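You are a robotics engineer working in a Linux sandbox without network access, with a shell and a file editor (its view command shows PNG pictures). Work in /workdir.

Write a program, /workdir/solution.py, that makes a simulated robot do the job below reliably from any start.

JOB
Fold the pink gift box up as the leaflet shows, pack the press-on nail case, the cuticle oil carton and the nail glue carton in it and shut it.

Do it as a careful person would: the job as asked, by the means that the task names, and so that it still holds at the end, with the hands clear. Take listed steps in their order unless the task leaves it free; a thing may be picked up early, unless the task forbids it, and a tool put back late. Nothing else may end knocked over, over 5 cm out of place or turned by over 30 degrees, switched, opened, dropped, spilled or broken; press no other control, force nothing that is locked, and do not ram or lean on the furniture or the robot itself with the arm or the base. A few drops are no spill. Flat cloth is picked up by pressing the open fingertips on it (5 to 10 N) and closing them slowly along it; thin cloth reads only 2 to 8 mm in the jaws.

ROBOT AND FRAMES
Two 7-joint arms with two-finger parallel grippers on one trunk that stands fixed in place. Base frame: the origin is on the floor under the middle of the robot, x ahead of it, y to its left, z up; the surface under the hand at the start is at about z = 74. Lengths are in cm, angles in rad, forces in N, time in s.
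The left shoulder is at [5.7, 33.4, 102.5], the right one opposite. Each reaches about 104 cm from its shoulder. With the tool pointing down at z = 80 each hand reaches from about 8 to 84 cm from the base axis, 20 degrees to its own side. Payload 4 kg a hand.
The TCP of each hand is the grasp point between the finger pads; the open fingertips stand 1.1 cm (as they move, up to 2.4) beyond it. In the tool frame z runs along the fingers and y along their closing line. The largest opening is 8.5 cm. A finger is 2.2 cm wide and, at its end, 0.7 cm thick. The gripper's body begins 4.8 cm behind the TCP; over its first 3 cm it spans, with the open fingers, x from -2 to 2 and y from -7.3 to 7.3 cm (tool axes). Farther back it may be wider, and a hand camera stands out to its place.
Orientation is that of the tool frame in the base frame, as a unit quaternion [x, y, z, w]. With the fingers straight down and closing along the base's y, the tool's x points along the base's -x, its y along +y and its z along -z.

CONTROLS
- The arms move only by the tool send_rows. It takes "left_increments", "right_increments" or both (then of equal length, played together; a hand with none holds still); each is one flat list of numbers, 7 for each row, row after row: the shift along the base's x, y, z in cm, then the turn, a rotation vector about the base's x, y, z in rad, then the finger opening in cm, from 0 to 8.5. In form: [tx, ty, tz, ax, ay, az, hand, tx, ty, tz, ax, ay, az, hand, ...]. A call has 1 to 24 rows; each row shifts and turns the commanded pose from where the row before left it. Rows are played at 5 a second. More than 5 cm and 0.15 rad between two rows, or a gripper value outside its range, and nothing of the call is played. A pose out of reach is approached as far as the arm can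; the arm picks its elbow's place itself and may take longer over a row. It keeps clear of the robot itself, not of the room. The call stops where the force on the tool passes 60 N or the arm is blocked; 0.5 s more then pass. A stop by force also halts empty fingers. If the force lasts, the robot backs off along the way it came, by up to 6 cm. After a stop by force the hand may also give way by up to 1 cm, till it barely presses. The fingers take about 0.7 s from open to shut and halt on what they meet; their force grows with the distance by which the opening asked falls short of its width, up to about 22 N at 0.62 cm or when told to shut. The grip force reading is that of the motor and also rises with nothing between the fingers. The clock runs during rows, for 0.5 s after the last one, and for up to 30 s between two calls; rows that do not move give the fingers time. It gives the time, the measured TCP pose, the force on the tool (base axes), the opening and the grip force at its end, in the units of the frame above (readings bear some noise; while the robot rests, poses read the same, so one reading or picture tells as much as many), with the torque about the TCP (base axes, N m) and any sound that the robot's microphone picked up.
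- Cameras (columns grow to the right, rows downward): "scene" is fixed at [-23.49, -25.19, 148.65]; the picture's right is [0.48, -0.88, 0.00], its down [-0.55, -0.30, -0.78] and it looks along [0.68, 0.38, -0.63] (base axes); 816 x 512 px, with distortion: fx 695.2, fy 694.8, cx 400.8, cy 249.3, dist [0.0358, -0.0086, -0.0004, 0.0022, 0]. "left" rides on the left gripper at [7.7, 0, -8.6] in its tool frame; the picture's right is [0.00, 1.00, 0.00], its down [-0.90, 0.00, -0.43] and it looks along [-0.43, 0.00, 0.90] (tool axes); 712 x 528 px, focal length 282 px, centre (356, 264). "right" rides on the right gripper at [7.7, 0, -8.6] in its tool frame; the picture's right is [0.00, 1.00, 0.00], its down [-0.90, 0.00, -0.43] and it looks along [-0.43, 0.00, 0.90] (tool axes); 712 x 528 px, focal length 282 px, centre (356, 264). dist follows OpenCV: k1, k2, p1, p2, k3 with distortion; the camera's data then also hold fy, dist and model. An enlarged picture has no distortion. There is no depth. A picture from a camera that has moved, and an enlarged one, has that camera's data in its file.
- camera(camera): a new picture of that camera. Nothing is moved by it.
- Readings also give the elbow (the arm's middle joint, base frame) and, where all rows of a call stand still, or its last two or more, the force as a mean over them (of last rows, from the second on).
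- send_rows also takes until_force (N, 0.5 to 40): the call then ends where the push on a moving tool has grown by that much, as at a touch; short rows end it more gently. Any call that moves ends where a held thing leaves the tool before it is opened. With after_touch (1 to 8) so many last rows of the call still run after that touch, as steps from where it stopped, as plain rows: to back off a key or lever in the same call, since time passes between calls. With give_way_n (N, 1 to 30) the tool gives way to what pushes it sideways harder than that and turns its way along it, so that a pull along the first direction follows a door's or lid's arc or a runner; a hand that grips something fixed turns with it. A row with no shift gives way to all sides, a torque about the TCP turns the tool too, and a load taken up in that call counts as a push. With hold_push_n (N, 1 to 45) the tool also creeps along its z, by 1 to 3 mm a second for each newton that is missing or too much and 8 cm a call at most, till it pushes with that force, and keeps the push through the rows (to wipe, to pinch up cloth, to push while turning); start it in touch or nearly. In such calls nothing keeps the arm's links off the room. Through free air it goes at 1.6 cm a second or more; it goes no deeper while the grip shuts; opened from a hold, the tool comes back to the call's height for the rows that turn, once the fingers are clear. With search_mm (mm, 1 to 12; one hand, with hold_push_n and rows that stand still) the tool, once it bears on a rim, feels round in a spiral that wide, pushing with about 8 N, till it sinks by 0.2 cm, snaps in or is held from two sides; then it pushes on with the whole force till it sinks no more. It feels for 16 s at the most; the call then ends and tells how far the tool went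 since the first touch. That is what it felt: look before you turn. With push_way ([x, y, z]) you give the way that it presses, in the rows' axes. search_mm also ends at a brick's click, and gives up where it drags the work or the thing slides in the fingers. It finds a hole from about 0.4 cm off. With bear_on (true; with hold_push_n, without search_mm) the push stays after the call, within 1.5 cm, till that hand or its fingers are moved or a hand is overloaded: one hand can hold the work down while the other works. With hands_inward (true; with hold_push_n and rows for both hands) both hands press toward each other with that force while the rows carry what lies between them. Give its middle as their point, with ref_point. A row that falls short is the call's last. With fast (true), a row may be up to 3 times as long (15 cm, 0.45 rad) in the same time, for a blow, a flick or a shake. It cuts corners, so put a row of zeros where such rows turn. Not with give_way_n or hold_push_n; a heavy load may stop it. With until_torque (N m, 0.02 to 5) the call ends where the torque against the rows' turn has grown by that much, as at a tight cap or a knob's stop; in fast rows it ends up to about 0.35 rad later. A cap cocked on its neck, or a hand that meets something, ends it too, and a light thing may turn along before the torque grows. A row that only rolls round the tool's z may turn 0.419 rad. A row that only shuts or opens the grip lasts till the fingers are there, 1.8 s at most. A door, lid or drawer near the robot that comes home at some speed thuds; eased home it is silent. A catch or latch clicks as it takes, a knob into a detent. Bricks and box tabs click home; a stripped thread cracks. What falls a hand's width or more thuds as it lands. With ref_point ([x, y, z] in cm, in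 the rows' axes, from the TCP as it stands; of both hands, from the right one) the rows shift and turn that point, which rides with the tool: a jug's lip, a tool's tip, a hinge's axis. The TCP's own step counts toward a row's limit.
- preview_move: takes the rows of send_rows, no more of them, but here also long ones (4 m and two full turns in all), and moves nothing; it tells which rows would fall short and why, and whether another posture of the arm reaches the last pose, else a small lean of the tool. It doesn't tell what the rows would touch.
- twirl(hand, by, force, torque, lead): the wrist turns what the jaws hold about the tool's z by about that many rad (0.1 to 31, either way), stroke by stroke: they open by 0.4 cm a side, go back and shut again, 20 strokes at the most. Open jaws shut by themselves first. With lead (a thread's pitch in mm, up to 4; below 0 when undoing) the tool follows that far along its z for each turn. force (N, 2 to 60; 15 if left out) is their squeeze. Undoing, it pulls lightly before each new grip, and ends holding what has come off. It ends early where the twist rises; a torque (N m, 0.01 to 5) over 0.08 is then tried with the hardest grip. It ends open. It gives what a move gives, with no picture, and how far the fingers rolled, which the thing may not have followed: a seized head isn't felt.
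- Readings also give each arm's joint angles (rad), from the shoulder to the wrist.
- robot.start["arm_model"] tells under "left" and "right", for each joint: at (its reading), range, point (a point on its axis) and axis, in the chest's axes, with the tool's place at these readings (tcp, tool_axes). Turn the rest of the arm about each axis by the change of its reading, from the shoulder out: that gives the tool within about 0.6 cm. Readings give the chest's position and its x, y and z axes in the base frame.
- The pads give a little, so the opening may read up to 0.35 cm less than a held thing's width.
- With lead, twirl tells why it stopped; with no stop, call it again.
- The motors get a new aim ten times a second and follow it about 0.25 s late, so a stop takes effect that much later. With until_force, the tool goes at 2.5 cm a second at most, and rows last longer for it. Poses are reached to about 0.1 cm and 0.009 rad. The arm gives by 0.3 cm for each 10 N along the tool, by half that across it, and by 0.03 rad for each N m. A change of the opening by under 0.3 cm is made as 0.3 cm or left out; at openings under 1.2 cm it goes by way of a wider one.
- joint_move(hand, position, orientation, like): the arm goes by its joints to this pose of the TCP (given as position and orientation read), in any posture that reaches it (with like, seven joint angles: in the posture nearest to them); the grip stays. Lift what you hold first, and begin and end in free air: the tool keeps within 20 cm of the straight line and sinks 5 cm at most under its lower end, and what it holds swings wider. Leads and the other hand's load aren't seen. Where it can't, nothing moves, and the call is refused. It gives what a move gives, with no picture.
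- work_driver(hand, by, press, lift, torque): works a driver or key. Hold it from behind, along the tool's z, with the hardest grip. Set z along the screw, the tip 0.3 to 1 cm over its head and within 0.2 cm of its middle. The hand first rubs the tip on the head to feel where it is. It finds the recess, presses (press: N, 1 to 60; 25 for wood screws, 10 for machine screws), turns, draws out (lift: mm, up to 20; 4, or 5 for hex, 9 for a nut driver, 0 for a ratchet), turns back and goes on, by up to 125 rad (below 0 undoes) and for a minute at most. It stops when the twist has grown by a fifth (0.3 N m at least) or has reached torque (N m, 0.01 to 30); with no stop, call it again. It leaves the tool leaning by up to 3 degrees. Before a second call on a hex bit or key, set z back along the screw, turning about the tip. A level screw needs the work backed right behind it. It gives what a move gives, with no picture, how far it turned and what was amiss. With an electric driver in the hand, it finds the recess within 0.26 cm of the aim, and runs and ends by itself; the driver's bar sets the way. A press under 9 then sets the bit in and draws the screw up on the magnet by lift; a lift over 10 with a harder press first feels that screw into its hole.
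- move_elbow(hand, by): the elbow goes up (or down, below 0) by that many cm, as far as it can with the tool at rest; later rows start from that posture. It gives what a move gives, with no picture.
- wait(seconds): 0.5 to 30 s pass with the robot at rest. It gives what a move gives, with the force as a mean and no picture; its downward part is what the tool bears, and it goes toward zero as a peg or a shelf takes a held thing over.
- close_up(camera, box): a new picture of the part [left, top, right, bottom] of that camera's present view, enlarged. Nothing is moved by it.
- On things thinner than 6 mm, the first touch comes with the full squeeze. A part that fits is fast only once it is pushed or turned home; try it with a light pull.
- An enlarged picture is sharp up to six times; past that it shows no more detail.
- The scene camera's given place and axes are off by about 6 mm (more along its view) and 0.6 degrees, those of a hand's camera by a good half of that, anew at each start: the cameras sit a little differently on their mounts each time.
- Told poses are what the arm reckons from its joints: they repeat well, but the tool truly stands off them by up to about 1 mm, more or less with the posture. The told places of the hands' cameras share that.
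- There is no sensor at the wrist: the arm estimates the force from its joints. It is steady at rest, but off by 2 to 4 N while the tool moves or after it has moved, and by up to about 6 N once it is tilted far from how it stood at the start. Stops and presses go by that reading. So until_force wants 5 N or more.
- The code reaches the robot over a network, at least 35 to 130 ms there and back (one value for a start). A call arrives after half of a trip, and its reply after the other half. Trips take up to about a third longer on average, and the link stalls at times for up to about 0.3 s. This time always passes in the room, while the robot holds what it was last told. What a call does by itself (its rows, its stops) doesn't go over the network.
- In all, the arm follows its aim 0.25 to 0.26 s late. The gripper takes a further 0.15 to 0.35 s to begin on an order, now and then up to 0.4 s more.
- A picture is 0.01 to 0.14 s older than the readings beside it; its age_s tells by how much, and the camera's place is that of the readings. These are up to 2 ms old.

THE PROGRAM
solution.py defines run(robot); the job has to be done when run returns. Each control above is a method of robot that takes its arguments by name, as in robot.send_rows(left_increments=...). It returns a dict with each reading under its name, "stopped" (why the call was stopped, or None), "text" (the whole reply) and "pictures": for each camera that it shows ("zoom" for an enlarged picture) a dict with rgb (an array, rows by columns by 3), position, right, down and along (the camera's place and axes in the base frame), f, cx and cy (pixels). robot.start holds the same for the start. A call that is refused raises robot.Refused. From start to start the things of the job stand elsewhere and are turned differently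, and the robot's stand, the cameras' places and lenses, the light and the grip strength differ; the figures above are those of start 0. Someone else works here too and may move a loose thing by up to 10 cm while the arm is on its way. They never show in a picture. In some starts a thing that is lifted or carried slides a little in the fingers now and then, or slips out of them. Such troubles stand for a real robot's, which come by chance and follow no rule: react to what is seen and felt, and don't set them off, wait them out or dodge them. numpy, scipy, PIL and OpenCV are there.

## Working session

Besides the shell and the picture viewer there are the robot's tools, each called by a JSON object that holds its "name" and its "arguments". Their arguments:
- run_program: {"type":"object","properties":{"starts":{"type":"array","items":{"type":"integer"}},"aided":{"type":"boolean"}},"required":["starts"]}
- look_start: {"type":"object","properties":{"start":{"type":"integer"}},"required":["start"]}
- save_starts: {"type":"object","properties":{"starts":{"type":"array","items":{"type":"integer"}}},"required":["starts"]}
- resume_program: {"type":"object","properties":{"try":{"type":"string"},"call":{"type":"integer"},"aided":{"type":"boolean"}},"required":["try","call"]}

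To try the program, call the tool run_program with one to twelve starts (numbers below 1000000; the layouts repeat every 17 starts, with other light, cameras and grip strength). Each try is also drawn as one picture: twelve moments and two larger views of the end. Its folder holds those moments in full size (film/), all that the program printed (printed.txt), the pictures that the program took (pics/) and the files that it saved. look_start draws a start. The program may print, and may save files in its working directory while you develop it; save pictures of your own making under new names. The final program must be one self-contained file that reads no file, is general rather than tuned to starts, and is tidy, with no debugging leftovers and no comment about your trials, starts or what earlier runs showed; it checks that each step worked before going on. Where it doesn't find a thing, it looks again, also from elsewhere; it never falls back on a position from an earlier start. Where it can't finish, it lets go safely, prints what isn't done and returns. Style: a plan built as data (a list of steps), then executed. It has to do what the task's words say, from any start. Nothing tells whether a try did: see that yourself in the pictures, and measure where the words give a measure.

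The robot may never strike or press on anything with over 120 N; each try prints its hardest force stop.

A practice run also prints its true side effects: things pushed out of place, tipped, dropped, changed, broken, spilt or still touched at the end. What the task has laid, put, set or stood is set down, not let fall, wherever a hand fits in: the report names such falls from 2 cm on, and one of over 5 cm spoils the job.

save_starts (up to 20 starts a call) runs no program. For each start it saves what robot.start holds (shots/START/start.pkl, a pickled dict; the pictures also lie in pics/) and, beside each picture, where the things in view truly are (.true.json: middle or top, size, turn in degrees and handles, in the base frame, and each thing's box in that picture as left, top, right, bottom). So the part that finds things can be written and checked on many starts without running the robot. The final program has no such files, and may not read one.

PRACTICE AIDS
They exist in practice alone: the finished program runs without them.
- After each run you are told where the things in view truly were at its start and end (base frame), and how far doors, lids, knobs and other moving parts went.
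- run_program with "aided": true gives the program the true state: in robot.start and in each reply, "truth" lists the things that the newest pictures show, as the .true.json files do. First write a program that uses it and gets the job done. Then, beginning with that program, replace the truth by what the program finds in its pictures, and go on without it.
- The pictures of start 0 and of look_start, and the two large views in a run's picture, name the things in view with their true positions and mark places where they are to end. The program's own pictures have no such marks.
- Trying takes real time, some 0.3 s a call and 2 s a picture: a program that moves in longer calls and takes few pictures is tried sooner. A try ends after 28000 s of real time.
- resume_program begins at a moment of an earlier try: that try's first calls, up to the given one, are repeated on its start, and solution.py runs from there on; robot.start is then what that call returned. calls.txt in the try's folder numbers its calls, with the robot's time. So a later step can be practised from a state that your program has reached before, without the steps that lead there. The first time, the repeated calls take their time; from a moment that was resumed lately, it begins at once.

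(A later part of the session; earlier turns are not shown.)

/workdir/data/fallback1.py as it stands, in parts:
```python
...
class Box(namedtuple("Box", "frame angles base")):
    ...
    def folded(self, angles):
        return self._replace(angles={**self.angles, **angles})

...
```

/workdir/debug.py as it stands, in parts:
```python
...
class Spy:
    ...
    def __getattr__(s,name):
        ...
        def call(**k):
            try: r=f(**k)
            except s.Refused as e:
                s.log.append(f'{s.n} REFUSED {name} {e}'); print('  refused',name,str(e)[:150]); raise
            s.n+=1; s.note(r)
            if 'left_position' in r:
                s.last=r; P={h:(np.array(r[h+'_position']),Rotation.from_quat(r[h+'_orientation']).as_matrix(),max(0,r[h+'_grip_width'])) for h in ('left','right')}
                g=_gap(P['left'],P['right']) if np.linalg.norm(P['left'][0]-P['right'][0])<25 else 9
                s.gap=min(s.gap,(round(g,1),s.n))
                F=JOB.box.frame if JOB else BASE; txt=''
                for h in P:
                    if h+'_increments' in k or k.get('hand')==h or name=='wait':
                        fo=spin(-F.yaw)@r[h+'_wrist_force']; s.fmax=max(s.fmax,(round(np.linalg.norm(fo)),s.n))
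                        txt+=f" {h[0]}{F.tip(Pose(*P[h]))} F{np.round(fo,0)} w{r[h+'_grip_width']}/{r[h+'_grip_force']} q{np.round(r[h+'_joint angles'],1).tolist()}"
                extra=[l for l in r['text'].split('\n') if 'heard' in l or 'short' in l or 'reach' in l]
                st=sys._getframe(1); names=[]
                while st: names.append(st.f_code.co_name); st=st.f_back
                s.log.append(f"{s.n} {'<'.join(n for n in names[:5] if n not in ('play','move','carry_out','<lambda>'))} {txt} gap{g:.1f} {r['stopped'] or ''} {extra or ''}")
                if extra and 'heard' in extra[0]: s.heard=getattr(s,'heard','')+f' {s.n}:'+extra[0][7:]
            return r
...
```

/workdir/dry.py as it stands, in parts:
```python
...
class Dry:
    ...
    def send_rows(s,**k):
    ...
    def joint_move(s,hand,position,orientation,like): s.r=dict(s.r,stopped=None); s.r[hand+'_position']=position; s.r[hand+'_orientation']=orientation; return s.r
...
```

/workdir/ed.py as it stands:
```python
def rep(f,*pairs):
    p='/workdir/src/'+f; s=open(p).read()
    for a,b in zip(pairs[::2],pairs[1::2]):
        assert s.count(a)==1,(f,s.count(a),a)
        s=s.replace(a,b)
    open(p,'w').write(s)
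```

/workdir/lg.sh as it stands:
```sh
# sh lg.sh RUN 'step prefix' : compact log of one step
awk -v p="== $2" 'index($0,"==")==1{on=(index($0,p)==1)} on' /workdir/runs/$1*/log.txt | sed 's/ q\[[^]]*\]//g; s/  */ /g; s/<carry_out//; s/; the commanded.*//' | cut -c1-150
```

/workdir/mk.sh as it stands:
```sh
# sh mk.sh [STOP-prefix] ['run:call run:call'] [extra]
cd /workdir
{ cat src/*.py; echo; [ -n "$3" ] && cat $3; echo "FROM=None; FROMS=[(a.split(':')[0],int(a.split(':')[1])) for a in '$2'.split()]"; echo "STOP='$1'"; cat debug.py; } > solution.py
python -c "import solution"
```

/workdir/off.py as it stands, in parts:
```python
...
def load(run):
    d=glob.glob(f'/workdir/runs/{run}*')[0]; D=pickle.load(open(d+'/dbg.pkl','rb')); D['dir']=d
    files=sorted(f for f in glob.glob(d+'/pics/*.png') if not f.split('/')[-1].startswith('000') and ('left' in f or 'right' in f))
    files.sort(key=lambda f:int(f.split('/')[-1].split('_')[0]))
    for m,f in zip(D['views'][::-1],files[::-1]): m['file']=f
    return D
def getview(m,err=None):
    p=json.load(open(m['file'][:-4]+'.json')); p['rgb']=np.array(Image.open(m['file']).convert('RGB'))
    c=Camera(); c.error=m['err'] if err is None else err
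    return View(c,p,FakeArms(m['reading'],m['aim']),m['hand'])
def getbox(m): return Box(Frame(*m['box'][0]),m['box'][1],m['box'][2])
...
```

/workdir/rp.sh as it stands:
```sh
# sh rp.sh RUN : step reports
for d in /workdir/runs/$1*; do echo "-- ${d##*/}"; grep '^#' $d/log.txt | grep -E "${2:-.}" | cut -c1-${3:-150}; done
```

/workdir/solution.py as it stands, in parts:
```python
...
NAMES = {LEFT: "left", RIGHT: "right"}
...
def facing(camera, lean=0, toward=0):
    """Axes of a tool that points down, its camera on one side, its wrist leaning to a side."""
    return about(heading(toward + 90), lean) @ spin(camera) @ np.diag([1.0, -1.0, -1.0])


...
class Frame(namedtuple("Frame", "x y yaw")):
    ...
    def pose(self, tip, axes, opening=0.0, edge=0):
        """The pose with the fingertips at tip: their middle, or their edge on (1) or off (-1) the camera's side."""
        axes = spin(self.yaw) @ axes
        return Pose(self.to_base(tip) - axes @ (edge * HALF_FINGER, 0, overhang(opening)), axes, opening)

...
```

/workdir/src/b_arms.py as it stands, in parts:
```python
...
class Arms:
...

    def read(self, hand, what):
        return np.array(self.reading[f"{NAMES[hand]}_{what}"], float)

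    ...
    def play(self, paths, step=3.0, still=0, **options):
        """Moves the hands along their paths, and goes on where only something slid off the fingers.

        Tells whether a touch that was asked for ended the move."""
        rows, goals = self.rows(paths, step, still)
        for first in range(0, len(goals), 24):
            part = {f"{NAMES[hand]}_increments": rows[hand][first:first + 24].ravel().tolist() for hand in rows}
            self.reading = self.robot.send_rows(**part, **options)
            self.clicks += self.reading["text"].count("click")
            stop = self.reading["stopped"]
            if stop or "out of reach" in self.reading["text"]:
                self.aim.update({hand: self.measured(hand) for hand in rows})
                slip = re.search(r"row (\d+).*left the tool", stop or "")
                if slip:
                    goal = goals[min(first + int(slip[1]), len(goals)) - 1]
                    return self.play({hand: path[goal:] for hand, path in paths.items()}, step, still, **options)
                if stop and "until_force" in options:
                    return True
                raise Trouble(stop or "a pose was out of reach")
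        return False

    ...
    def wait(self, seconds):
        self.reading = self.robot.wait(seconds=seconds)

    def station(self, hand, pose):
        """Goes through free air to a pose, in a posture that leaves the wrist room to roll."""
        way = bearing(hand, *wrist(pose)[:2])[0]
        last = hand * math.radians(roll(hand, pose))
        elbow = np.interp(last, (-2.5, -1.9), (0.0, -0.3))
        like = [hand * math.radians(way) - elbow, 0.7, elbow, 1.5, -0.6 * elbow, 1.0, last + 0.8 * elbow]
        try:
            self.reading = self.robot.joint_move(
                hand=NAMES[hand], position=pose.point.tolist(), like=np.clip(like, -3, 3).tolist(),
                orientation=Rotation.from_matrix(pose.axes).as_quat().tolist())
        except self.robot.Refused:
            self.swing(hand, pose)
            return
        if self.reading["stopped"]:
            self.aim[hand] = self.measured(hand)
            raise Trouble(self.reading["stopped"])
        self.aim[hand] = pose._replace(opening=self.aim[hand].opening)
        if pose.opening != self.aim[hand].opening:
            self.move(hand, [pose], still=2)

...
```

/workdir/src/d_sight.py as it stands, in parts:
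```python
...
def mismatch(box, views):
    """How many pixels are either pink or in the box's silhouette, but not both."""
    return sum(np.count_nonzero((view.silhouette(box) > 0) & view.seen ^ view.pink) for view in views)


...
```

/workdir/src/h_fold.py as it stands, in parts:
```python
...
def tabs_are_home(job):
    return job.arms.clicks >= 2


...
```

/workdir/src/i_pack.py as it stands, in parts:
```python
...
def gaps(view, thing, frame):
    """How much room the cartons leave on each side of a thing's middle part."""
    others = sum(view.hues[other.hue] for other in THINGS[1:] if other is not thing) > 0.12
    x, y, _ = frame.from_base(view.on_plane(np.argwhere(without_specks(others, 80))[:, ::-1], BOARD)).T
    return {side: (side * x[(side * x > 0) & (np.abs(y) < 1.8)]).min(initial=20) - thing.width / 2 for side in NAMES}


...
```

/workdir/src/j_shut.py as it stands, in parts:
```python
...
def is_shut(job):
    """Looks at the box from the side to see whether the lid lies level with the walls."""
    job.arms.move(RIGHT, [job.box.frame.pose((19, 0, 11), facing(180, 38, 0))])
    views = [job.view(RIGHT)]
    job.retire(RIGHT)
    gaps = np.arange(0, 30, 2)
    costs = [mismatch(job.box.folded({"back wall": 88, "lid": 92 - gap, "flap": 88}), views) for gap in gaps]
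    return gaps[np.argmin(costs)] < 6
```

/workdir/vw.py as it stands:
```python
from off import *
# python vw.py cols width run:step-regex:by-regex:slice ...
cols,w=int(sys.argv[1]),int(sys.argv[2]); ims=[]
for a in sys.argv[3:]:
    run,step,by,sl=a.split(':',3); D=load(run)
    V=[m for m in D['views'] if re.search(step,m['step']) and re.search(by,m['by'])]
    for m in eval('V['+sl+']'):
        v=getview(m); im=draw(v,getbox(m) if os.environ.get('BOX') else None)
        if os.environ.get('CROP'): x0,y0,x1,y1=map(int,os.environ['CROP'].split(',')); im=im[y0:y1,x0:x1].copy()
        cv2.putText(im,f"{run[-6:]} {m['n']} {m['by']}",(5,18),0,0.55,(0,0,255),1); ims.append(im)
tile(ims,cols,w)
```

```bash
cd /workdir; sh rp.sh 088_start185363 . 200; sh lg.sh 088_start185363 'locking' | head -75 | cut -c1-135; grep -h 'locking' runs/08[78]*/log.txt | grep '^#' | sed 's/.*F(/F(/' | awk '{print $3,$4,$5,$6,$7}' | sort | cut -d: -f2- | sort | uniq -c
```

```text
-- 088_start185363
#13 survey: @46,15,-111 g(9, 0) F(3, 1)
#37 raising the left side: Ls~89 Lfe~-37 Lbe~-38 @46,15,-111 g((2.4), 28) F(33, 18)
#53 making room for the tr: @45,15,-85 g(9, 0) F(6, 44)
#77 raising the right side: Rs~89 Rfe~-34 Rbe~-35 @45,15,-85 g((3.0), 68) F(30, 68)
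#103 folding in the left ea: Lfe~83 Lbe~84 @45,16,-85 g((1.1), 91) F(34, 82)
#129 folding in the right e: Rfe~84 Rbe~87 @46,16,-85 g((1.2), 112) F(30, 113)
#154 raising the front wall: fw~38 wt~38 @46,16,-85 g((3.8), 144) F(33, 135)
#381 locking the front wall: fw~89 wt~92 iw~87 @48,15,-95 g((1.3), 224) F(43, 349) 185:click, click
== locking the front wall
155 swing<come<hold l[-14.47 5.23 22.1 ] F[ 3. -1. 2.] w0.0/17.2 gap9.0 
156 swing<come<hold l[-14.38 5.25 22.15] F[ 3. -1. 1.] w0.0/16.9 gap9.0 
157 come<hold<lock_front_wall l[-1.2 2.78 7.16] F[ 3. -0. 0.] w0.0/17.3 gap12.5 
158 hold<lock_front_wall l[-1.16 2.88 5.23] F[ 2. -1. -1.] w0.0/16.9 gap13.1 
159 feel<lower<hold l[-1.16 2.81 0.75] F[ 2. -0. 2.] w0.0/17.0 gap9.0 stopped in row 14 (left hand): the force on the tool changed by a
160 shift<bear<hold l[-1.13 2.84 0.65] F[ 0. -7. 30.] w0.0/10.8 gap9.0 
162 swing<come<lock_front_wall r[12.27 3.67 22.3 ] F[-0. 1. -3.] w4.0/0.0 gap9.0 
163 come<lock_front_wall r[ 4.26 -15.97 8.97] F[ 3. 0. -2.] w4.0/0.0 gap13.2 
164 lock_front_wall r[ 4.33 -15.97 4.94] F[ 1. -0. -3.] w4.0/0.1 gap12.6 
165 lock_front_wall r[ 4.26 -4.57 5.22] F[ 1. -3. 1.] w4.05/0.4 gap5.7 
166 lock_front_wall r[ 4.2 -4.49 4.46] F[ 3. -7. 4.] w4.13/2.4 gap5.6 
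167 lock_front_wall r[ 4.23 -4.39 3.66] F[ 3. -3. 3.] w4.05/1.5 gap5.7 
168 lock_front_wall r[ 4.23 -4.48 3.17] F[-1. -2. -0.] w3.51/2.2 gap5.8 stopped in row 4 (right hand): the held thing left the tool
169 lock_front_wall r[ 4.23 -4.46 3.19] F[-1. -3. 1.] w3.51/1.5 gap5.8 
170 lock_front_wall r[ 4.32 -4.68 2.71] F[ 1. -2. 3.] w2.97/2.8 gap6.1 
171 lock_front_wall r[ 4.35 -4.92 2.56] F[-0. 3. -0.] w2.35/4.2 gap6.2 
172 lock_front_wall r[ 4.34 -5.17 2.55] F[-1. 4. 2.] w1.84/10.8 gap6.6 
173 shift<rise<lock_front_wall l[-1.22 2.83 7.08] F[ 0. -2. -0.] w0.0/17.5 gap3.6 
174 lock_front_wall l[-4.4 -4.75 0.96] F[1. 1. 2.] w6.08/0.0 gap3.5 
175 lock_front_wall l[-4.39 -4.65 0.94] F[ 2. -1. 2.] w3.75/0.1 gap3.5 
176 lock_front_wall l[-4.39 -5.1 0.91] F[2. 0. 1.] w2.35/0.0 gap3.5 
177 lock_front_wall<run l[-4.42 -5.83 0.88] F[-1. -0. 0.] w0.92/20.9 r[ 4.33 -5.75 2.34] F[ 2. -0. -2.] w0.92/16.2 gap3.5 
178 lock_front_wall r[ 4.29 -5.76 2.35] F[ 0. -1. -0.] w3.0/0.1 gap3.4 
179 lock_front_wall r[ 4.38 -5.74 6.99] F[ 2. -1. -1.] w3.0/0.1 gap5.9 
180 lock_front_wall r[ 4.14 -5.49 5.82] F[ 0. -1. 0.] w0.0/16.0 gap2.0 
181 feel<lower<lock_front_wall r[ 4.09 -5.47 4.94] F[-0. -1. 1.] w0.0/16.0 gap1.7 stopped in row 7 (right hand): the force on the tool 
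182 shift<lock_front_wall l[-4.39 -5.8 0.9 ] F[-0. 1. 2.] w1.32/1.0 gap1.7 
183 shift<bear<lock_front_wall r[ 4.09 -5.37 4.71] F[ 9. -7. 34.] w0.0/11.6 gap1.7 
184 shift<lock_front_wall l[-4.39 -5.93 0.88] F[-1. -0. 2.] w0.97/20.5 gap1.7 
185 wait<lock_front_wall<run l[-4.4 -5.9 0.88] F[-1. -1. 2.] w0.97/21.2 r[ 4.02 -5.28 4.62] F[ 8. -6. 33.] w0.0/11.4 gap1.7 ['heard: cl
186 lock_front_wall l[-4.43 -4.75 0.89] F[ 1. -1. 1.] w6.08/0.0 gap1.5 
187 shift<rise<retire l[-4.4 -4.78 10.16] F[ 3. -1. 2.] w6.08/0.0 gap2.9 
188 retire<withdraw l[-14.54 8.53 22.07] F[ 2. -0. 1.] w0.0/17.5 gap9.0 
189 station<retire<withdraw l[-14.39 8.53 21.96] F[ 1. -1. -1.] w0.0/17.5 gap9.0 
190 shift<rise<retire r[ 4.14 -5.53 9.33] F[ 1. -0. -3.] w0.0/15.7 gap9.0 
191 retire<withdraw r[12.96 5.54 21.25] F[ 1. -2. -2.] w0.0/16.0 gap9.0 
192 station<retire<withdraw r[12.53 6.07 22.04] F[ 0. 1. -2.] w0.0/15.7 gap9.0 
195 swing<come<hold l[-14.64 7.64 22.1 ] F[ 0. -0. -1.] w0.0/16.9 gap9.0 
196 swing<come<hold l[-14.51 7.67 22.1 ] F[ 0. -1. -0.] w0.0/16.4 gap9.0 
197 come<hold<lock_front_wall l[-1.22 2.78 7.27] F[ 2. -0. 2.] w0.0/16.9 gap12.5 
198 hold<lock_front_wall l[-1.23 2.82 5.29] F[ 1. -1. 0.] w0.0/16.7 gap13.1 
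199 feel<lower<hold l[-1.23 2.8 0.73] F[-1. -1. 3.] w0.0/16.7 gap9.0 stopped in row 14 (left hand): the force on the tool changed by as
200 shift<bear<hold l[-1.2 2.84 0.64] F[ -5. -10. 34.] w0.0/11.0 gap9.0 
202 swing<come<lock_front_wall r[12.47 7.41 22.81] F[ 2. -0. -2.] w5.56/0.1 gap9.0 
203 come<lock_front_wall r[ 4.34 -8.95 8.58] F[ 3. 1. -0.] w5.56/0.1 gap7.7 
204 lock_front_wall r[ 4.35 -8.92 4.61] F[ 1. 1. -3.] w5.56/0.1 gap7.6 
205 lock_front_wall r[ 4.33 -4.04 4.58] F[ 2. -3. -2.] w5.56/0.1 gap5.3 
206 lock_front_wall r[ 4.32 -4.39 3.53] F[-0. -1. -2.] w4.0/0.7 gap5.6 
207 lock_front_wall r[ 4.31 -4.48 3.08] F[ 1. -2. 1.] w3.43/0.3 gap5.7 
208 lock_front_wall r[ 4.32 -4.68 2.53] F[ 3. 0. -1.] w2.83/0.0 gap5.9 
209 lock_front_wall r[ 4.29 -5.06 2.44] F[ 1. -0. -1.] w2.13/0.1 gap6.2 
210 lock_front_wall r[ 4.3 -5.44 2.39] F[ 1. 0. -2.] w1.32/0.0 gap6.7 
211 shift<rise<lock_front_wall l[-0.97 2.67 7.04] F[1. 1. 2.] w0.0/17.1 gap3.3 
212 lock_front_wall l[-4.29 -4.71 1. ] F[ 1. -1. 2.] w6.08/0.0 gap3.3 
213 lock_front_wall l[-4.27 -4.59 0.92] F[ 0. -2. -1.] w3.75/0.0 gap3.3 
214 lock_front_wall l[-4.24 -5.13 0.95] F[ 2. -0. 1.] w2.35/0.1 gap3.3 
215 lock_front_wall<run l[-4.24 -5.85 0.93] F[ 1. -2. 1.] w0.97/20.6 r[ 4.36 -5.85 2.35] F[-0. 2. -0.] w0.97/20.4 gap3.4 
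216 lock_front_wall r[ 4.27 -5.85 2.43] F[ 3. -1. -0.] w2.97/0.1 gap3.2 
217 lock_front_wall r[ 4.32 -5.81 7.04] F[ 1. -1. -2.] w2.97/0.1 gap5.7 
218 lock_front_wall r[ 4.04 -5.67 5.87] F[ 0. 1. -2.] w0.0/16.5 gap1.8 
219 feel<lower<lock_front_wall r[ 4.03 -5.62 4.62] F[ 1. -0. 1.] w0.0/17.1 gap1.5 stopped in row 8 (right hand): the force on the tool 
220 shift<lock_front_wall l[-4.29 -5.82 0.9 ] F[ 0. -1. -0.] w1.24/0.1 gap1.5 
221 shift<bear<lock_front_wall r[ 4.01 -5.49 4.5 ] F[ 9. -7. 34.] w0.0/10.9 gap1.5 
222 shift<lock_front_wall l[-4.26 -5.78 0.99] F[ 1. 2. -0.] w0.97/21.2 gap1.5 
223 wait<lock_front_wall<run l[-4.26 -5.78 0.99] F[ 1. 2. -0.] w0.97/21.0 r[ 3.99 -5.48 4.49] F[ 9. -8. 36.] w0.0/10.8 gap1.5 
224 lock_front_wall l[-4.32 -4.75 0.93] F[ 2. -1. 1.] w5.99/0.0 gap1.3 
225 shift<rise<retire l[-4.37 -4.67 10.04] F[3. 0. 0.] w5.99/0.0 gap2.9 
226 retire<withdraw l[-13.93 10.25 21.99] F[ 2. -2. -0.] w0.0/15.6 gap9.0 
227 station<retire<withdraw l[-13.93 10.23 21.96] F[ 2. -1. 1.] w0.0/15.6 gap9.0 
228 shift<rise<retire r[ 4.08 -5.68 9.48] F[-1. 0. -1.] w0.0/16.8 gap9.0 
229 retire<withdraw r[13.51 8.19 21.38] F[-1. -2. -0.] w0.0/17.4 gap9.0 
230 station<retire<withdraw r[13.06 8.72 22.04] F[ 0. 0. -1.] w0.0/17.4 gap9.0 
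233 swing<come<hold l[-14.57 9.04 21.99] F[ 1. -2. 2.] w0.0/15.5 gap9.0 
234 swing<come<hold l[-14.36 8.97 22.1 ] F[ 1. -1. 1.] w0.0/15.6 gap9.0 
     23 click, click   
```

```bash
cd /workdir; for d in runs/08[78]*; do echo -n "${d##*start} "; sh lg.sh ${d##*/} locking | grep -B3 -A0 'heard' | awk '{printf "%s | ", $0}' | sed 's/<lock_front_wall//g; s/gap[0-9.]*//g; s/stopped in row[^|]*//g' | grep -o '[0-9]* shift<bear.*' | cut -c1-190; done; for s in 158884 170647 176533; do sh lg.sh 088_start$s 'packing the press' | grep -B3 -A1 'feel<lower<pick' | head -9 | cut -c1-120; done; sh lg.sh 088_start158884 'pressing' | cut -c1-100
```

```text
102027 183 shift<bear r[ 4.09 -5.41 4.48] F[ 7. -6. 34.] w0.0/21.2  ['heard: click, click'] | 
105619 182 shift<bear r[ 3.9 -5.38 4.52] F[11. -7. 35.] w0.0/26.9  ['heard: click, click'] | 
109207 186 shift<bear r[ 4.03 -5.39 4.46] F[ 9. -4. 33.] w0.0/21.0  ['heard: click, click'] | 
112782 184 shift<bear r[ 4.01 -5.33 4.73] F[ 9. -9. 35.] w0.0/11.8   | 185 shift l[-4.37 -5.89 0.9 ] F[-2. 0. 1.] w0.96/22.1   | 186 wait<run l[-4.39 -5.88 0.88] F[-2. 0. 1.] w0.96/22.2 r[ 3.95 -5.
116365 119953 186 shift<bear r[ 3.92 -5.37 4.48] F[10. -8. 30.] w0.0/12.2  ['heard: click, click'] | 
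123545 180 shift<bear r[ 3.95 -5.38 4.49] F[ 8. -8. 36.] w0.0/29.0  ['heard: click, click'] | 
127133 183 shift<bear r[ 4.02 -5.48 4.75] F[ 6. -5. 36.] w0.0/29.7   | 184 shift l[-4.4 -6.03 0.66] F[-2. 1. -1.] w0.96/39.9   | 185 wait<run l[-4.41 -6.01 0.66] F[-2. 1. -1.] w0.96/39.5 r[ 3.99 -5
130724 182 shift<bear r[ 4.05 -5.45 4.48] F[ 9. -2. 34.] w0.0/22.1  ['heard: click, click'] | 
134313 186 shift<bear r[ 4.04 -5.53 4.75] F[ 9. -6. 34.] w0.0/32.6   | 187 shift l[-4.44 -5.9 0.69] F[-3. -1. -1.] w0.92/23.2  ['heard: click, click'] | 
137901 184 shift<bear r[ 4.04 -5.43 4.75] F[ 8. -7. 36.] w0.0/29.8   | 185 shift l[-4.38 -5.94 0.76] F[-1. -1. -0.] w0.97/22.3   | 186 wait<run l[-4.4 -5.9 0.76] F[-1. -0. -0.] w0.97/22.4 r[ 4.02 -
141476 186 shift<bear r[ 4.06 -5.43 4.48] F[ 9. -7. 34.] w0.0/28.0  ['heard: click, click'] | 
153000 184 shift<bear r[ 4.08 -5.34 4.82] F[10. -7. 35.] w0.0/32.1   | 185 shift l[-4.51 -5.83 0.87] F[-1. 1. -1.] w0.96/42.1   | 186 wait<run l[-4.52 -5.82 0.87] F[-1. 1. -2.] w0.93/42.2 r[ 3.95 -
155948 185 shift<bear r[ 4.05 -5.4 4.63] F[ 6. -7. 34.] w0.0/19.2   | 186 shift l[-4.42 -6.06 0.68] F[-1. -4. -0.] w0.96/24.8   | 187 wait<run l[-4.43 -6.04 0.67] F[-1. -4. -0.] w0.96/25.4 r[ 4.05 
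158884 183 shift<bear r[ 4.06 -5.34 4.52] F[ 9. -6. 33.] w0.0/20.2  ['heard: click, click'] | 
161827 183 shift<bear r[ 4.1 -5.36 4.73] F[ 7. -6. 34.] w0.0/21.9   | 184 shift l[-4.41 -5.93 0.98] F[ 0. -1. 0.] w0.96/25.9  ['heard: click, click'] | 
164770 181 shift<bear r[ 4.04 -5.43 4.7 ] F[10. -6. 35.] w0.0/18.4   | 182 shift l[-4.42 -5.92 0.76] F[-0. 0. 1.] w0.96/27.8   | 183 wait<run l[-4.44 -5.91 0.75] F[-1. 1. 0.] w0.96/28.0 r[ 4. -5.38
167719 183 shift<bear r[ 4.07 -5.4 4.75] F[ 8. -6. 35.] w0.0/14.3   | 184 shift l[-4.37 -5.93 0.74] F[-3. -2. -1.] w0.94/23.7  ['heard: click, click'] | 
170647 185 shift<bear r[ 3.97 -5.32 4.51] F[ 9. -8. 32.] w0.0/25.9  ['heard: click, click'] | 
173590 182 shift<bear r[ 3.99 -5.49 4.75] F[11. -7. 34.] w0.0/20.9   | 183 shift l[-4.32 -5.91 0.91] F[ 2. -1. -2.] w0.95/27.2   | 184 wait<run l[-4.35 -5.88 0.91] F[ 1. -0. -2.] w0.95/27.6 r[ 3.92
176533 180 shift<bear r[ 4.02 -5.42 4.64] F[ 9. -6. 35.] w0.0/33.7   | 181 shift l[-4.4 -5.95 0.93] F[-1. 2. 0.] w0.95/43.1   | 182 wait<run l[-4.41 -5.92 0.93] F[-2. 2. 0.] w0.92/44.0 r[ 3.98 -5.3
179478 183 shift<bear r[ 4.06 -5.44 4.77] F[ 3. -8. 35.] w0.0/28.3   | 184 shift l[-4.39 -6. 0.73] F[-2. 1. -0.] w0.96/37.5   | 185 wait<run l[-4.41 -5.98 0.73] F[-3. 1. -0.] w0.96/37.0 r[ 4.03 -5.
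182418 184 shift<bear r[ 4.06 -5.36 4.75] F[10. -7. 34.] w0.0/20.0   | 185 shift l[-4.39 -5.87 0.83] F[-2. -1. -0.] w0.97/29.6   | 186 wait<run l[-4.41 -5.85 0.83] F[-3. -0. -0.] w0.97/29.6 r[ 4. -
185363 183 shift<bear r[ 4.09 -5.37 4.71] F[ 9. -7. 34.] w0.0/11.6   | 184 shift l[-4.39 -5.93 0.88] F[-1. -0. 2.] w0.97/20.5   | 185 wait<run l[-4.4 -5.9 0.88] F[-1. -1. 2.] w0.97/21.2 r[ 4.02 -5.
315 station<find<approach<pick<pack r[34.32 -5.85 23.98] F[-0. 1. 0.] w0.0/24.6 gap9.0 
317 swing<approach<pick r[ 23.05 -17.76 12.95] F[1. 0. 1.] w6.32/0.0 gap9.0 
319 pick<pack r[ 24.34 -17.25 5.69] F[ 2. -1. 2.] w6.32/0.1 gap9.0 
320 feel<lower<pick r[ 24.3 -17.18 2.47] F[ 0. -1. 2.] w6.32/0.1 gap9.0 stopped in row 11 (right hand): the force on the
321 feel<lower<pick r[ 24.34 -17.17 2.48] F[ 0. -0. 1.] w6.32/0.0 gap9.0 stopped in row 3 (right hand): the force on the
322 feel<lower<pick r[ 24.35 -17.14 2.48] F[ 0. -1. 1.] w6.32/0.2 gap9.0 stopped in row 2 (right hand): the force on the
323 shift<rise<retire r[ 24.33 -17.22 9.98] F[ 2. -1. -2.] w6.32/0.1 gap9.0 
--
339 shift<rise<drag r[ 24.78 -15.69 6.19] F[-0. -2. -1.] w0.0/24.0 gap9.0 
317 station<find<approach<pick<pack r[40.49 -4.19 24.03] F[ 0. -0. 0.] w0.0/28.9 gap9.0 
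319 swing<approach<pick r[22.57 6.84 13.01] F[-1. -0. -0.] w6.31/0.1 gap9.0 
321 pick<pack r[22.82 8.26 5.81] F[ 0. -1. 0.] w6.31/0.0 gap9.0 
322 feel<lower<pick r[22.81 8.21 2.48] F[-0. -1. 1.] w6.31/0.4 gap9.0 stopped in row 12 (right hand): the force on the t
323 feel<lower<pick r[22.79 8.2 2.48] F[-0. -1. 2.] w6.31/0.8 gap9.0 stopped in row 3 (right hand): the force on the too
324 feel<lower<pick r[22.79 8.25 2.48] F[-0. -1. 1.] w6.31/0.3 gap9.0 stopped in row 3 (right hand): the force on the to
325 shift<rise<retire r[22.83 8.31 10.02] F[-0. -0. 0.] w6.31/0.0 gap9.0 
--
341 shift<rise<drag r[23.9 7.04 6.07] F[-1. -0. 0.] w0.0/26.1 gap9.0 
312 station<find<approach<pick<pack r[31.39 -5.33 24.03] F[ 0. 2. -0.] w0.0/36.2 gap9.0 
314 swing<approach<pick r[30.52 4.42 12.91] F[-0. -0. -2.] w6.29/0.0 gap9.0 
316 pick<pack r[28.93 4.53 5.73] F[ 1. 1. -1.] w6.29/0.0 gap9.0 
317 feel<lower<pick r[28.91 4.55 2.43] F[1. 0. 1.] w6.29/0.9 gap9.0 stopped in row 11 (right hand): the force on the too
318 feel<lower<pick r[28.92 4.57 2.43] F[ 1. 1. -0.] w6.29/0.8 gap9.0 stopped in row 3 (right hand): the force on the to
319 feel<lower<pick r[28.91 4.59 2.44] F[ 0. 1. -1.] w6.29/0.2 gap9.0 stopped in row 2 (right hand): the force on the to
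320 shift<rise<retire r[28.94 4.48 10. ] F[-1. 2. -1.] w6.29/0.0 gap9.0 
--
336 shift<rise<drag r[27.36 3.27 5.89] F[ 0. 1. -1.] w0.0/35.6 gap9.0 
== pressing the lid home
428 swing<come<press_lid r[14.76 4.19 21.92] F[ 0. -0. -0.] w0.0/24.3 gap9.0 
429 come<press_lid r[-0. -2.43 11.06] F[ 2. -1. -1.] w0.0/24.1 gap6.0 
430 press_lid r[-0.01 -2.46 4.35] F[ 0. -1. 1.] w0.0/23.7 gap6.0 
431 shift<bear<press_lid r[-0.04 -2.38 4.09] F[ 6. -5. 21.] w0.0/19.9 gap6.2 
432 press_lid r[ 0.08 -2.59 6.73] F[ 1. -0. -2.] w0.0/23.7 gap5.9 
433 shift<rise<retire r[ 0.13 -2.64 9.77] F[ 1. 1. -2.] w0.0/24.3 gap6.0 
434 retire<withdraw r[14.28 -1.38 21.61] F[ 0. -0. 0.] w0.0/24.5 gap9.0 
435 station<retire<withdraw r[13.44 -1.17 22.02] F[ 1. -1. -1.] w0.0/24.5 gap9.0 
436 shift<rise<retire l[-12.97 6.79 21.96] F[-1. 1. -2.] w0.0/24.7 gap9.0 
437 retire<withdraw l[-13.47 1.41 22.01] F[-2. 1. -1.] w0.0/24.0 gap9.0 
438 station<retire<withdraw l[-13.46 1.42 22.01] F[-2. 1. -2.] w0.0/24.1 gap9.0 
441 is_shut<worked r[18.95 -0.06 11.05] F[-1. -1. 0.] w0.0/23.9 gap9.0 
443 shift<rise<retire r[18.93 -0.02 11.1 ] F[-1. -1. 0.] w0.0/24.0 gap9.0 
444 retire<is_shut<worked r[12.85 -1.19 22.35] F[ 0. -1. 1.] w0.0/24.3 gap9.0 
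445 station<retire<is_shut<worked r[13.51 -1.14 21.96] F[ 1. -1. -0.] w0.0/24.1 gap9.0 
446 swing<come<press_lid r[14.26 -1.28 21.9 ] F[ 1. 0. -1.] w0.0/24.3 gap9.0 
447 come<press_lid r[-0.01 -2.44 10.98] F[ 2. -1. 1.] w0.0/24.3 gap4.1 
448 press_lid r[ 0. -2.54 4.27] F[ 1. -0. 1.] w0.0/23.6 gap4.2 
449 shift<bear<press_lid r[-0.1 -2.43 4.08] F[ 7. -5. 20.] w0.0/19.2 gap4.2 
450 press_lid r[ 0.05 -2.55 6.74] F[ 0. -0. -2.] w0.0/24.0 gap4.3 
451 shift<rise<retire r[ 0.04 -2.57 9.81] F[ 1. -0. 0.] w0.0/24.3 gap4.3 
452 retire<withdraw r[14.33 -1.32 21.54] F[ 1. -1. -0.] w0.0/23.7 gap9.0 
453 station<retire<withdraw r[13.39 -1.18 22.05] F[0. 1. 1.] w0.0/24.4 gap9.0 
456 is_shut<worked r[19.01 -0.01 11.04] F[-1. -1. 0.] w0.0/24.1 gap9.0 
458 shift<rise<retire r[19. -0.01 11.06] F[-1. -1. 0.] w0.0/24.0 gap9.0 
459 retire<is_shut<worked r[12.79 -1.28 22.29] F[ 0. -1. -0.] w0.0/23.6 gap9.0 
460 station<retire<is_shut<worked r[13.38 -1.2 21.98] F[ 1. -1. 1.] w0.0/24.4 gap9.0 
#460 pressing the lid home: bw~86 lid~92 @45,15,-84 g((4.1), 447) F(22, 449)
```

```bash
cd /workdir; python vw.py 4 450 '088_start158884:press-on:approach|find::' '088_start170647:press-on:approach::' '088_start176533:press-on:approach::' '088_start158884:pressing:is_shut::'
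```

```text
(no output)
```

View /workdir/pics/s.png

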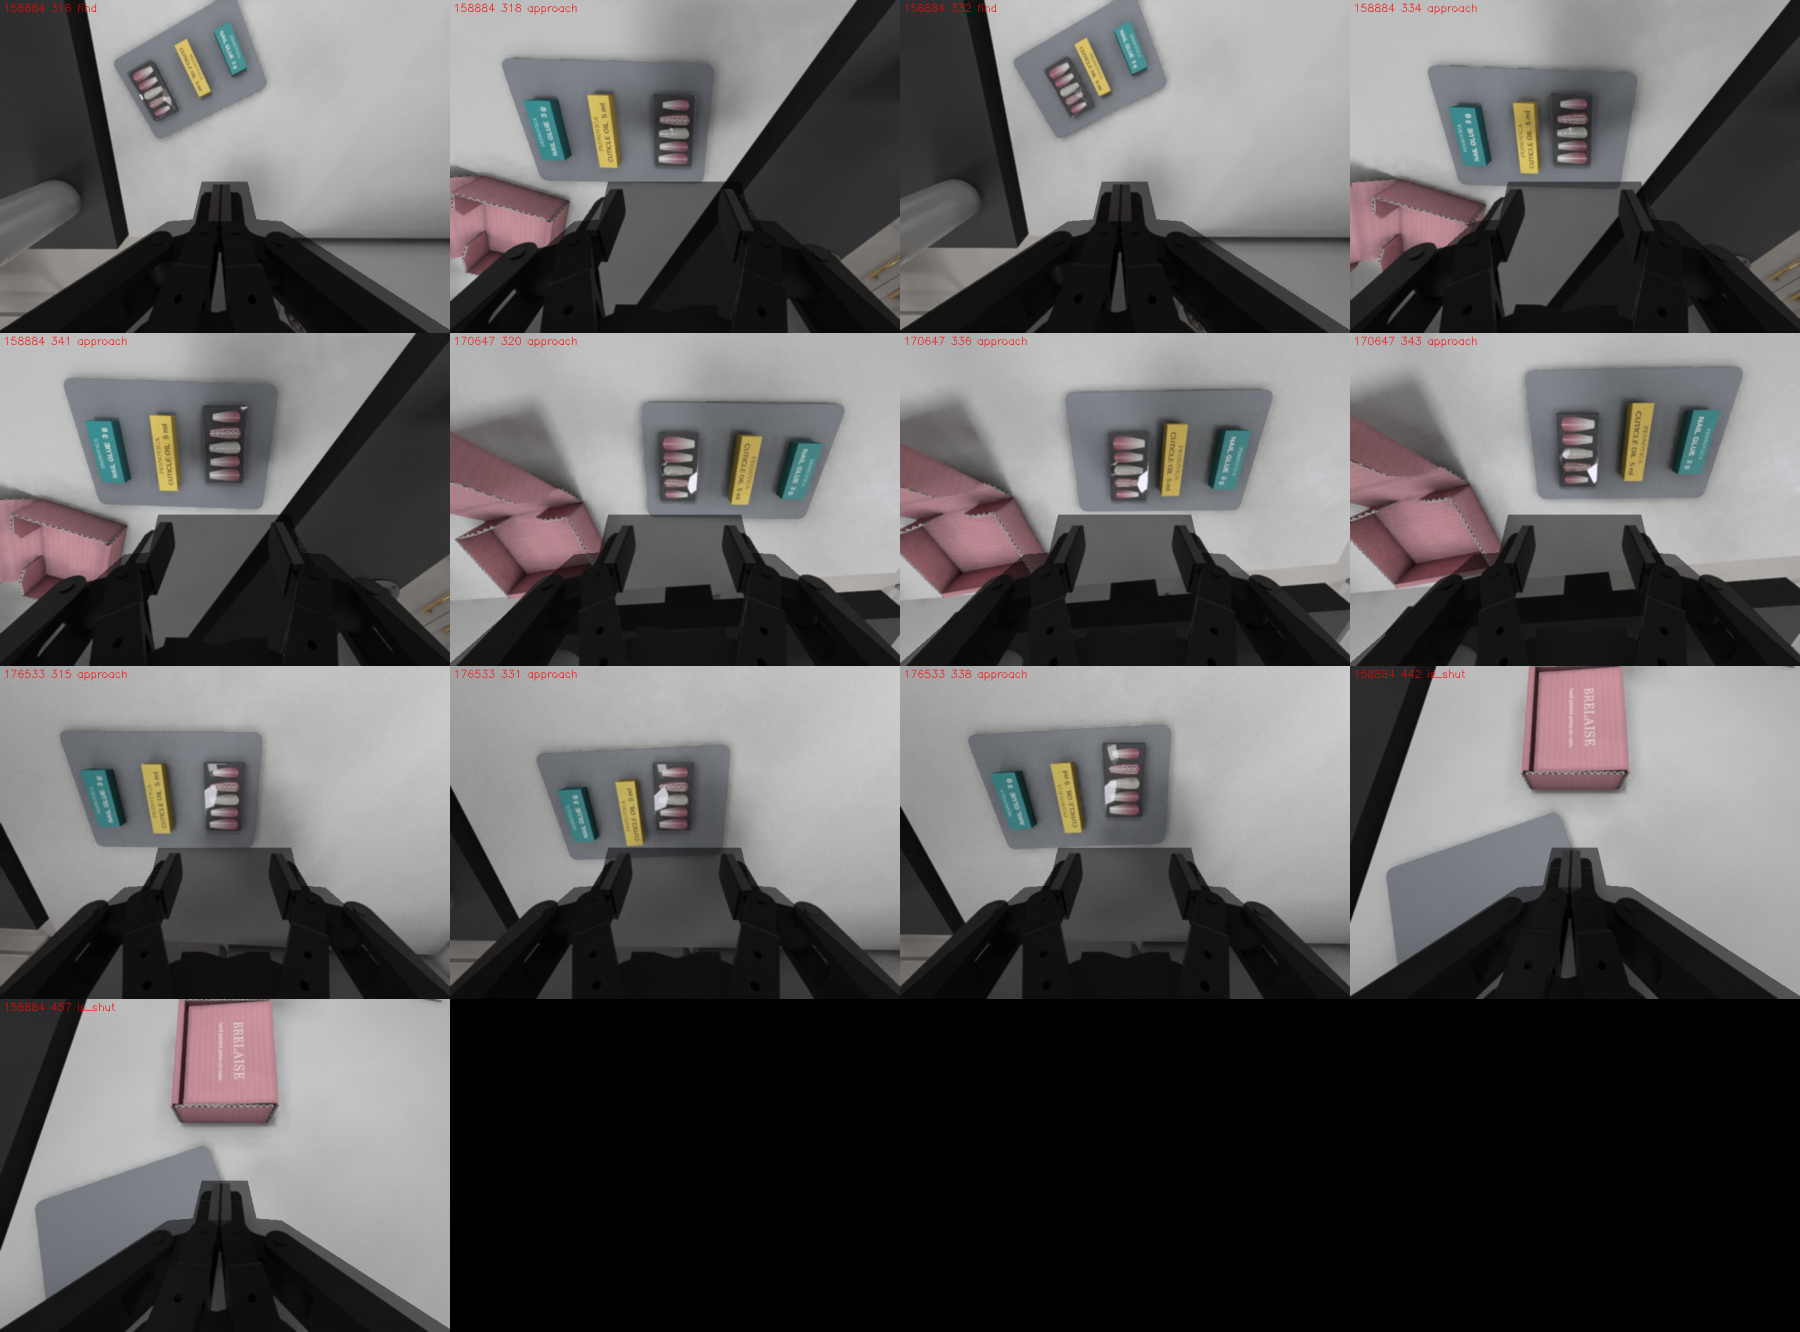

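```bash
cd /workdir; cat > t12.py <<'E'
from off import *
for d in sorted(glob.glob('runs/08[78]*')):
    D=load(d[5:])
    for m in [m for m in D['views'] if m['by']=='is_shut']:
        v=[getview(m)]; b=getbox(m); gaps=np.arange(0,30,2)
        c=np.array([mismatch(b.folded({"back wall":88,"lid":92-g,"flap":88}),v) for g in gaps]); 
        c2=np.array([mismatch(b.folded({"back wall":86,"lid":94-g,"flap":88}),v) for g in gaps]); 
        print(d[-6:],gaps[c.argmin()],(c-c.min())[:9],c.min(),gaps[c2.argmin()])
E
python t12.py; grep -l "lid=" runs/0[5-8]*/log.txt | xargs grep -h '^#.*tuck' | grep -o 'lid=[^ ]* *flap=[^ ]*' | sort | uniq -c | sort -k2 | head -40
```

```text
102027 0 [   0  202  494  782  970 1088 1195 1284 1322] 1219 0
105619 0 [  0 262 599 711 763 808 832 844 872] 790 0
109207 0 [   0  207  448  698  835  928  980 1022 1067] 1197 0
112782 0 [   0   80  366  671  878 1023 1119 1192 1246] 956 0
119953 0 [   0  107  326  617  818  910  996 1056 1095] 1137 0
123545 0 [  0 157 440 580 652 705 733 755 774] 2042 0
130724 0 [   0  249  558  884 1186 1392 1485 1518 1611] 1808 0
134313 0 [   0  266  590  844  977 1006  990 1032 1075] 2342 0
137901 0 [   0  324  654  944 1112 1229 1305 1375 1415] 1527 0
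141476 0 [   0  159  472  750  925  938 1015 1062 1110] 897 0
153000 0 [  0 214 537 760 902 812 881 916 948] 1456 0
155948 0 [   0  313  639  957 1159 1294 1385 1457 1530] 959 0
158884 28 [333 234 215 209 204 119 118 116 111] 812 18
158884 0 [  0  77 116 128  57  59  61  62  72] 1146 0
161827 0 [   0  202  513  825 1139 1417 1604 1762 1900] 1005 0
164770 0 [   0  323  623  771  868  915  955  985 1016] 1500 0
167719 0 [  0 245 538 682 750 797 843 854 886] 1017 0
170647 0 [   0   25  323  538  851 1119 1312 1435 1556] 1055 0
173590 0 [   0  257  509  891 1091 1244 1294 1427 1485] 1111 0
176533 0 [  0 234 457 630 718 788 820 846 885] 1505 0
179478 0 [   0  138  448  757  967 1095 1192 1259 1320] 1896 0
182418 0 [   0  182  423  735 1011 1209 1327 1432 1411] 914 0
      1 lid=55/53 flap=0/2
      1 lid=55/54 flap=0/2
      1 lid=96/116 flap=83/-35
      2 lid=96/90 flap=83/88
      1 lid=96/92 flap=82/88
      1 lid=96/92 flap=83/88
      1 lid=96/93 flap=82/88
```

```bash
cd /workdir; python - <<'E'
from ed import rep
rep('b_arms.py','''    def read(self, hand, what):
''','''    def call(self, control, **arguments):
        """Works one of the robot's controls, keeps its reply and counts the clicks heard."""
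        self.reading = getattr(self.robot, control)(**arguments)
        self.clicks += self.reading["text"].count("click")

    def read(self, hand, what):
''','''            self.reading = self.robot.send_rows(**part, **options)
            self.clicks += self.reading["text"].count("click")
''','''            self.call("send_rows", **part, **options)
''','''        self.reading = self.robot.wait(seconds=seconds)
''','''        self.call("wait", seconds=seconds)
''','''            self.reading = self.robot.joint_move(
                hand=NAMES[hand], position=pose.point.tolist(), like=np.clip(like, -3, 3).tolist(),
                orientation=Rotation.from_matrix(pose.axes).as_quat().tolist())
''','''            self.call("joint_move", hand=NAMES[hand], position=pose.point.tolist(), like=np.clip(like, -3, 3).tolist(),
                      orientation=Rotation.from_matrix(pose.axes).as_quat().tolist())
''')
rep('h_fold.py','''    return job.arms.clicks >= 2
''','''    """Both tabs were heard to click, or pressing them again and again has changed nothing."""
    return job.arms.clicks >= 2 or job.attempt >= 3
''')
rep('j_shut.py','''facing(180, 38, 0)''','''facing(180, 54, 0)''')
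E
sed -i "s/('play','move','carry_out','<lambda>')/('play','move','carry_out','<lambda>','call')/; s/for n in names\[:5\]/for n in names[:6]/" debug.py
for s in 158884 170647 155948; do sh rp.sh 088_start$s tuck; done; sh mk.sh '' '088_start158884:427 088_start170647:430 088_start155948:412'; grep -c . solution.py
```

```text
-- 088_start158884
#427 tucking the flap in: bw~90 lid~88 flap~88 @45,15,-85 g((2.7), 417) F(29, 412)
-- 088_start170647
#429 tucking the flap in: bw~85 lid~146 flap~88 @42,21,-84 g((2.6), 419) F(29, 414)
-- 088_start155948
#411 tucking the flap in: bw~86 lid~93 flap~88 @41,2,-85 g((2.8), 401) F(29, 396)
1157Traceback (most recent call last):
  File "<string>", line 1, in <module>
    import solution
  File "/workdir/solution.py", line 1432, in <module>
    _STATES={f:pickle.load(open(f'/workdir/runs/{f[0]}/dbg.pkl','rb'))['states'][f[1]] for f in FROMS}
               ~~~~~~~~~~~~~~~~~~~~~~~~~~~~~~~~~~~~~~~~~~~~~~~~~~~~~~~~~~~~~~~~~^^^^^^
KeyError: 430
```

```bash
cd /workdir; sh mk.sh '' '088_start158884:427 088_start170647:429 088_start155948:411'
```

```text
(no output)
```

{"name": "resume_program", "arguments": {"try": "088_start158884", "call": 427}}

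```text
start 158884: the program ran to its end; ended at 987 s after 20 calls; force stops 0; side effects: none; picture: runs/089_start158884/film.png
truly, at the start (base frame, cm): pink gift box middle [41.5, 17.7, 74.1], turned -85.0 degrees; press-on nail case middle [29.7, -11.3, 75.6], turned 25.0 degrees; pink gift box inside top [41.6, 17.7, 74.3], turned -85.0 degrees; cuticle oil carton middle [36.9, -7.9, 75.8], turned -65.0 degrees; nail glue carton middle [43.1, -4.9, 75.6], turned -65.0 degrees; pink gift box back wall middle [49.8, 18.5, 74.1], turned to -0.0 degrees (shut 90.0, open 0.0); pink gift box right side middle [42.4, 7.4, 74.1], turned to 0.0 degrees (shut 90.0, open 0.0); pink gift box front wall middle [33.2, 16.9, 74.1], turned to -0.0 degrees (shut 90.0, open 0.0); order board middle [36.2, -8.2, 74.4], turned -65.0 degrees; pink gift box right back ear middle [50.6, 8.2, 74.1], turned to 0.0 degrees (shut 90.0, open 0.0); pink gift box left side middle [40.5, 28.0, 74.1], turned to 0.0 degrees (shut 90.0, open 0.0); pink gift box wall top middle [30.7, 16.7, 74.1], turned to -0.0 degrees (shut 90.0, open 0.0); pink gift box right front ear middle [33.9, 6.7, 74.1], turned to -0.0 degrees (shut 90.0, open 0.0); pink gift box left back ear middle [48.7, 28.7, 74.1], turned to 0.0 degrees (shut 90.0, open 0.0); pink gift box inner wall middle [28.3, 16.5, 74.1], turned to -0.0 degrees (shut 90.0, open 0.0); pink gift box lid middle [57.5, 19.2, 74.1], turned to -0.0 degrees (shut 90.0, open 0.0)
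truly, at the end (base frame, cm): pink gift box middle [44.6, 15.3, 74.1], turned -84.0 degrees; pink gift box inside top [44.8, 15.3, 74.3], turned -84.0 degrees; pink gift box left lid wing middle [44.4, 23.0, 76.5], turned to 91.4 degrees (shut 90.0, open 0.0); pink gift box left side middle [43.8, 23.4, 76.3], turned to 89.8 degrees (shut 90.0, open 0.0); pink gift box right lid wing middle [45.9, 7.7, 76.5], turned to 92.1 degrees (shut 90.0, open 0.0); pink gift box right side middle [45.4, 7.2, 76.3], turned to 89.8 degrees (shut 90.0, open 0.0); pink gift box lid middle [45.3, 15.3, 78.1], turned to 96.0 degrees (shut 90.0, open 0.0); pink gift box wall top middle [38.8, 14.7, 78.4], turned to 92.3 degrees (shut 90.0, open 0.0); pink gift box inner wall middle [39.1, 14.7, 76.3], turned to 86.8 degrees (shut 90.0, open 0.0); pink gift box back wall middle [50.8, 15.9, 76.3], turned to 87.3 degrees (shut 90.0, open 0.0); pink gift box front wall middle [38.4, 14.7, 76.3], turned to 89.3 degrees (shut 90.0, open 0.0); pink gift box lid flap middle [39.6, 14.8, 76.1], turned to 83.4 degrees (shut 90.0, open 0.0); order board middle [36.2, -8.2, 74.4], turned -65.0 degrees; gift box leaflet middle [73.0, 54.7, 87.3], turned -99.0 degrees
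truly, parts that move: pink gift box back wall turns from 90 (shut) to 0 (open) degrees: -0 at the start, -0.2 to 90.7 on the way, 87.3 at the end; pink gift box right side turns from 90 (shut) to 0 (open) degrees: 0 at the start, 0 to 158.2 on the way, 89.8 at the end; pink gift box front wall turns from 90 (shut) to 0 (open) degrees: -0 at the start, -0 to 90.7 on the way, 89.3 at the end; pink gift box right back ear turns from 90 (shut) to 0 (open) degrees: 0 at the start, -70.4 to 147.1 on the way, 89.4 at the end; pink gift box left side turns from 90 (shut) to 0 (open) degrees: 0 at the start, 0 to 158.7 on the way, 89.8 at the end; pink gift box wall top turns from 90 (shut) to 0 (open) degrees: -0 at the start, -0 to 94.1 on the way, 92.3 at the end; pink gift box right front ear turns from 90 (shut) to 0 (open) degrees: -0 at the start, -70.4 to 147.2 on the way, 89.5 at the end; pink gift box left back ear turns from 90 (shut) to 0 (open) degrees: 0 at the start, -71.7 to 147.4 on the way, 89.4 at the end
#447 pressing the lid home: Ls~90 Rs~89 Lfe~86 Rfe~85 Lbe~85 Rbe~85 fw~89 wt~93 iw~87 bw~86 lid~92 flap~88 Lw~93 Rw~95 @45,15,-84 g((4.1), 437) F(21, 433)
The box is folded, packed and shut.
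calls 447 t 987 real 18
```

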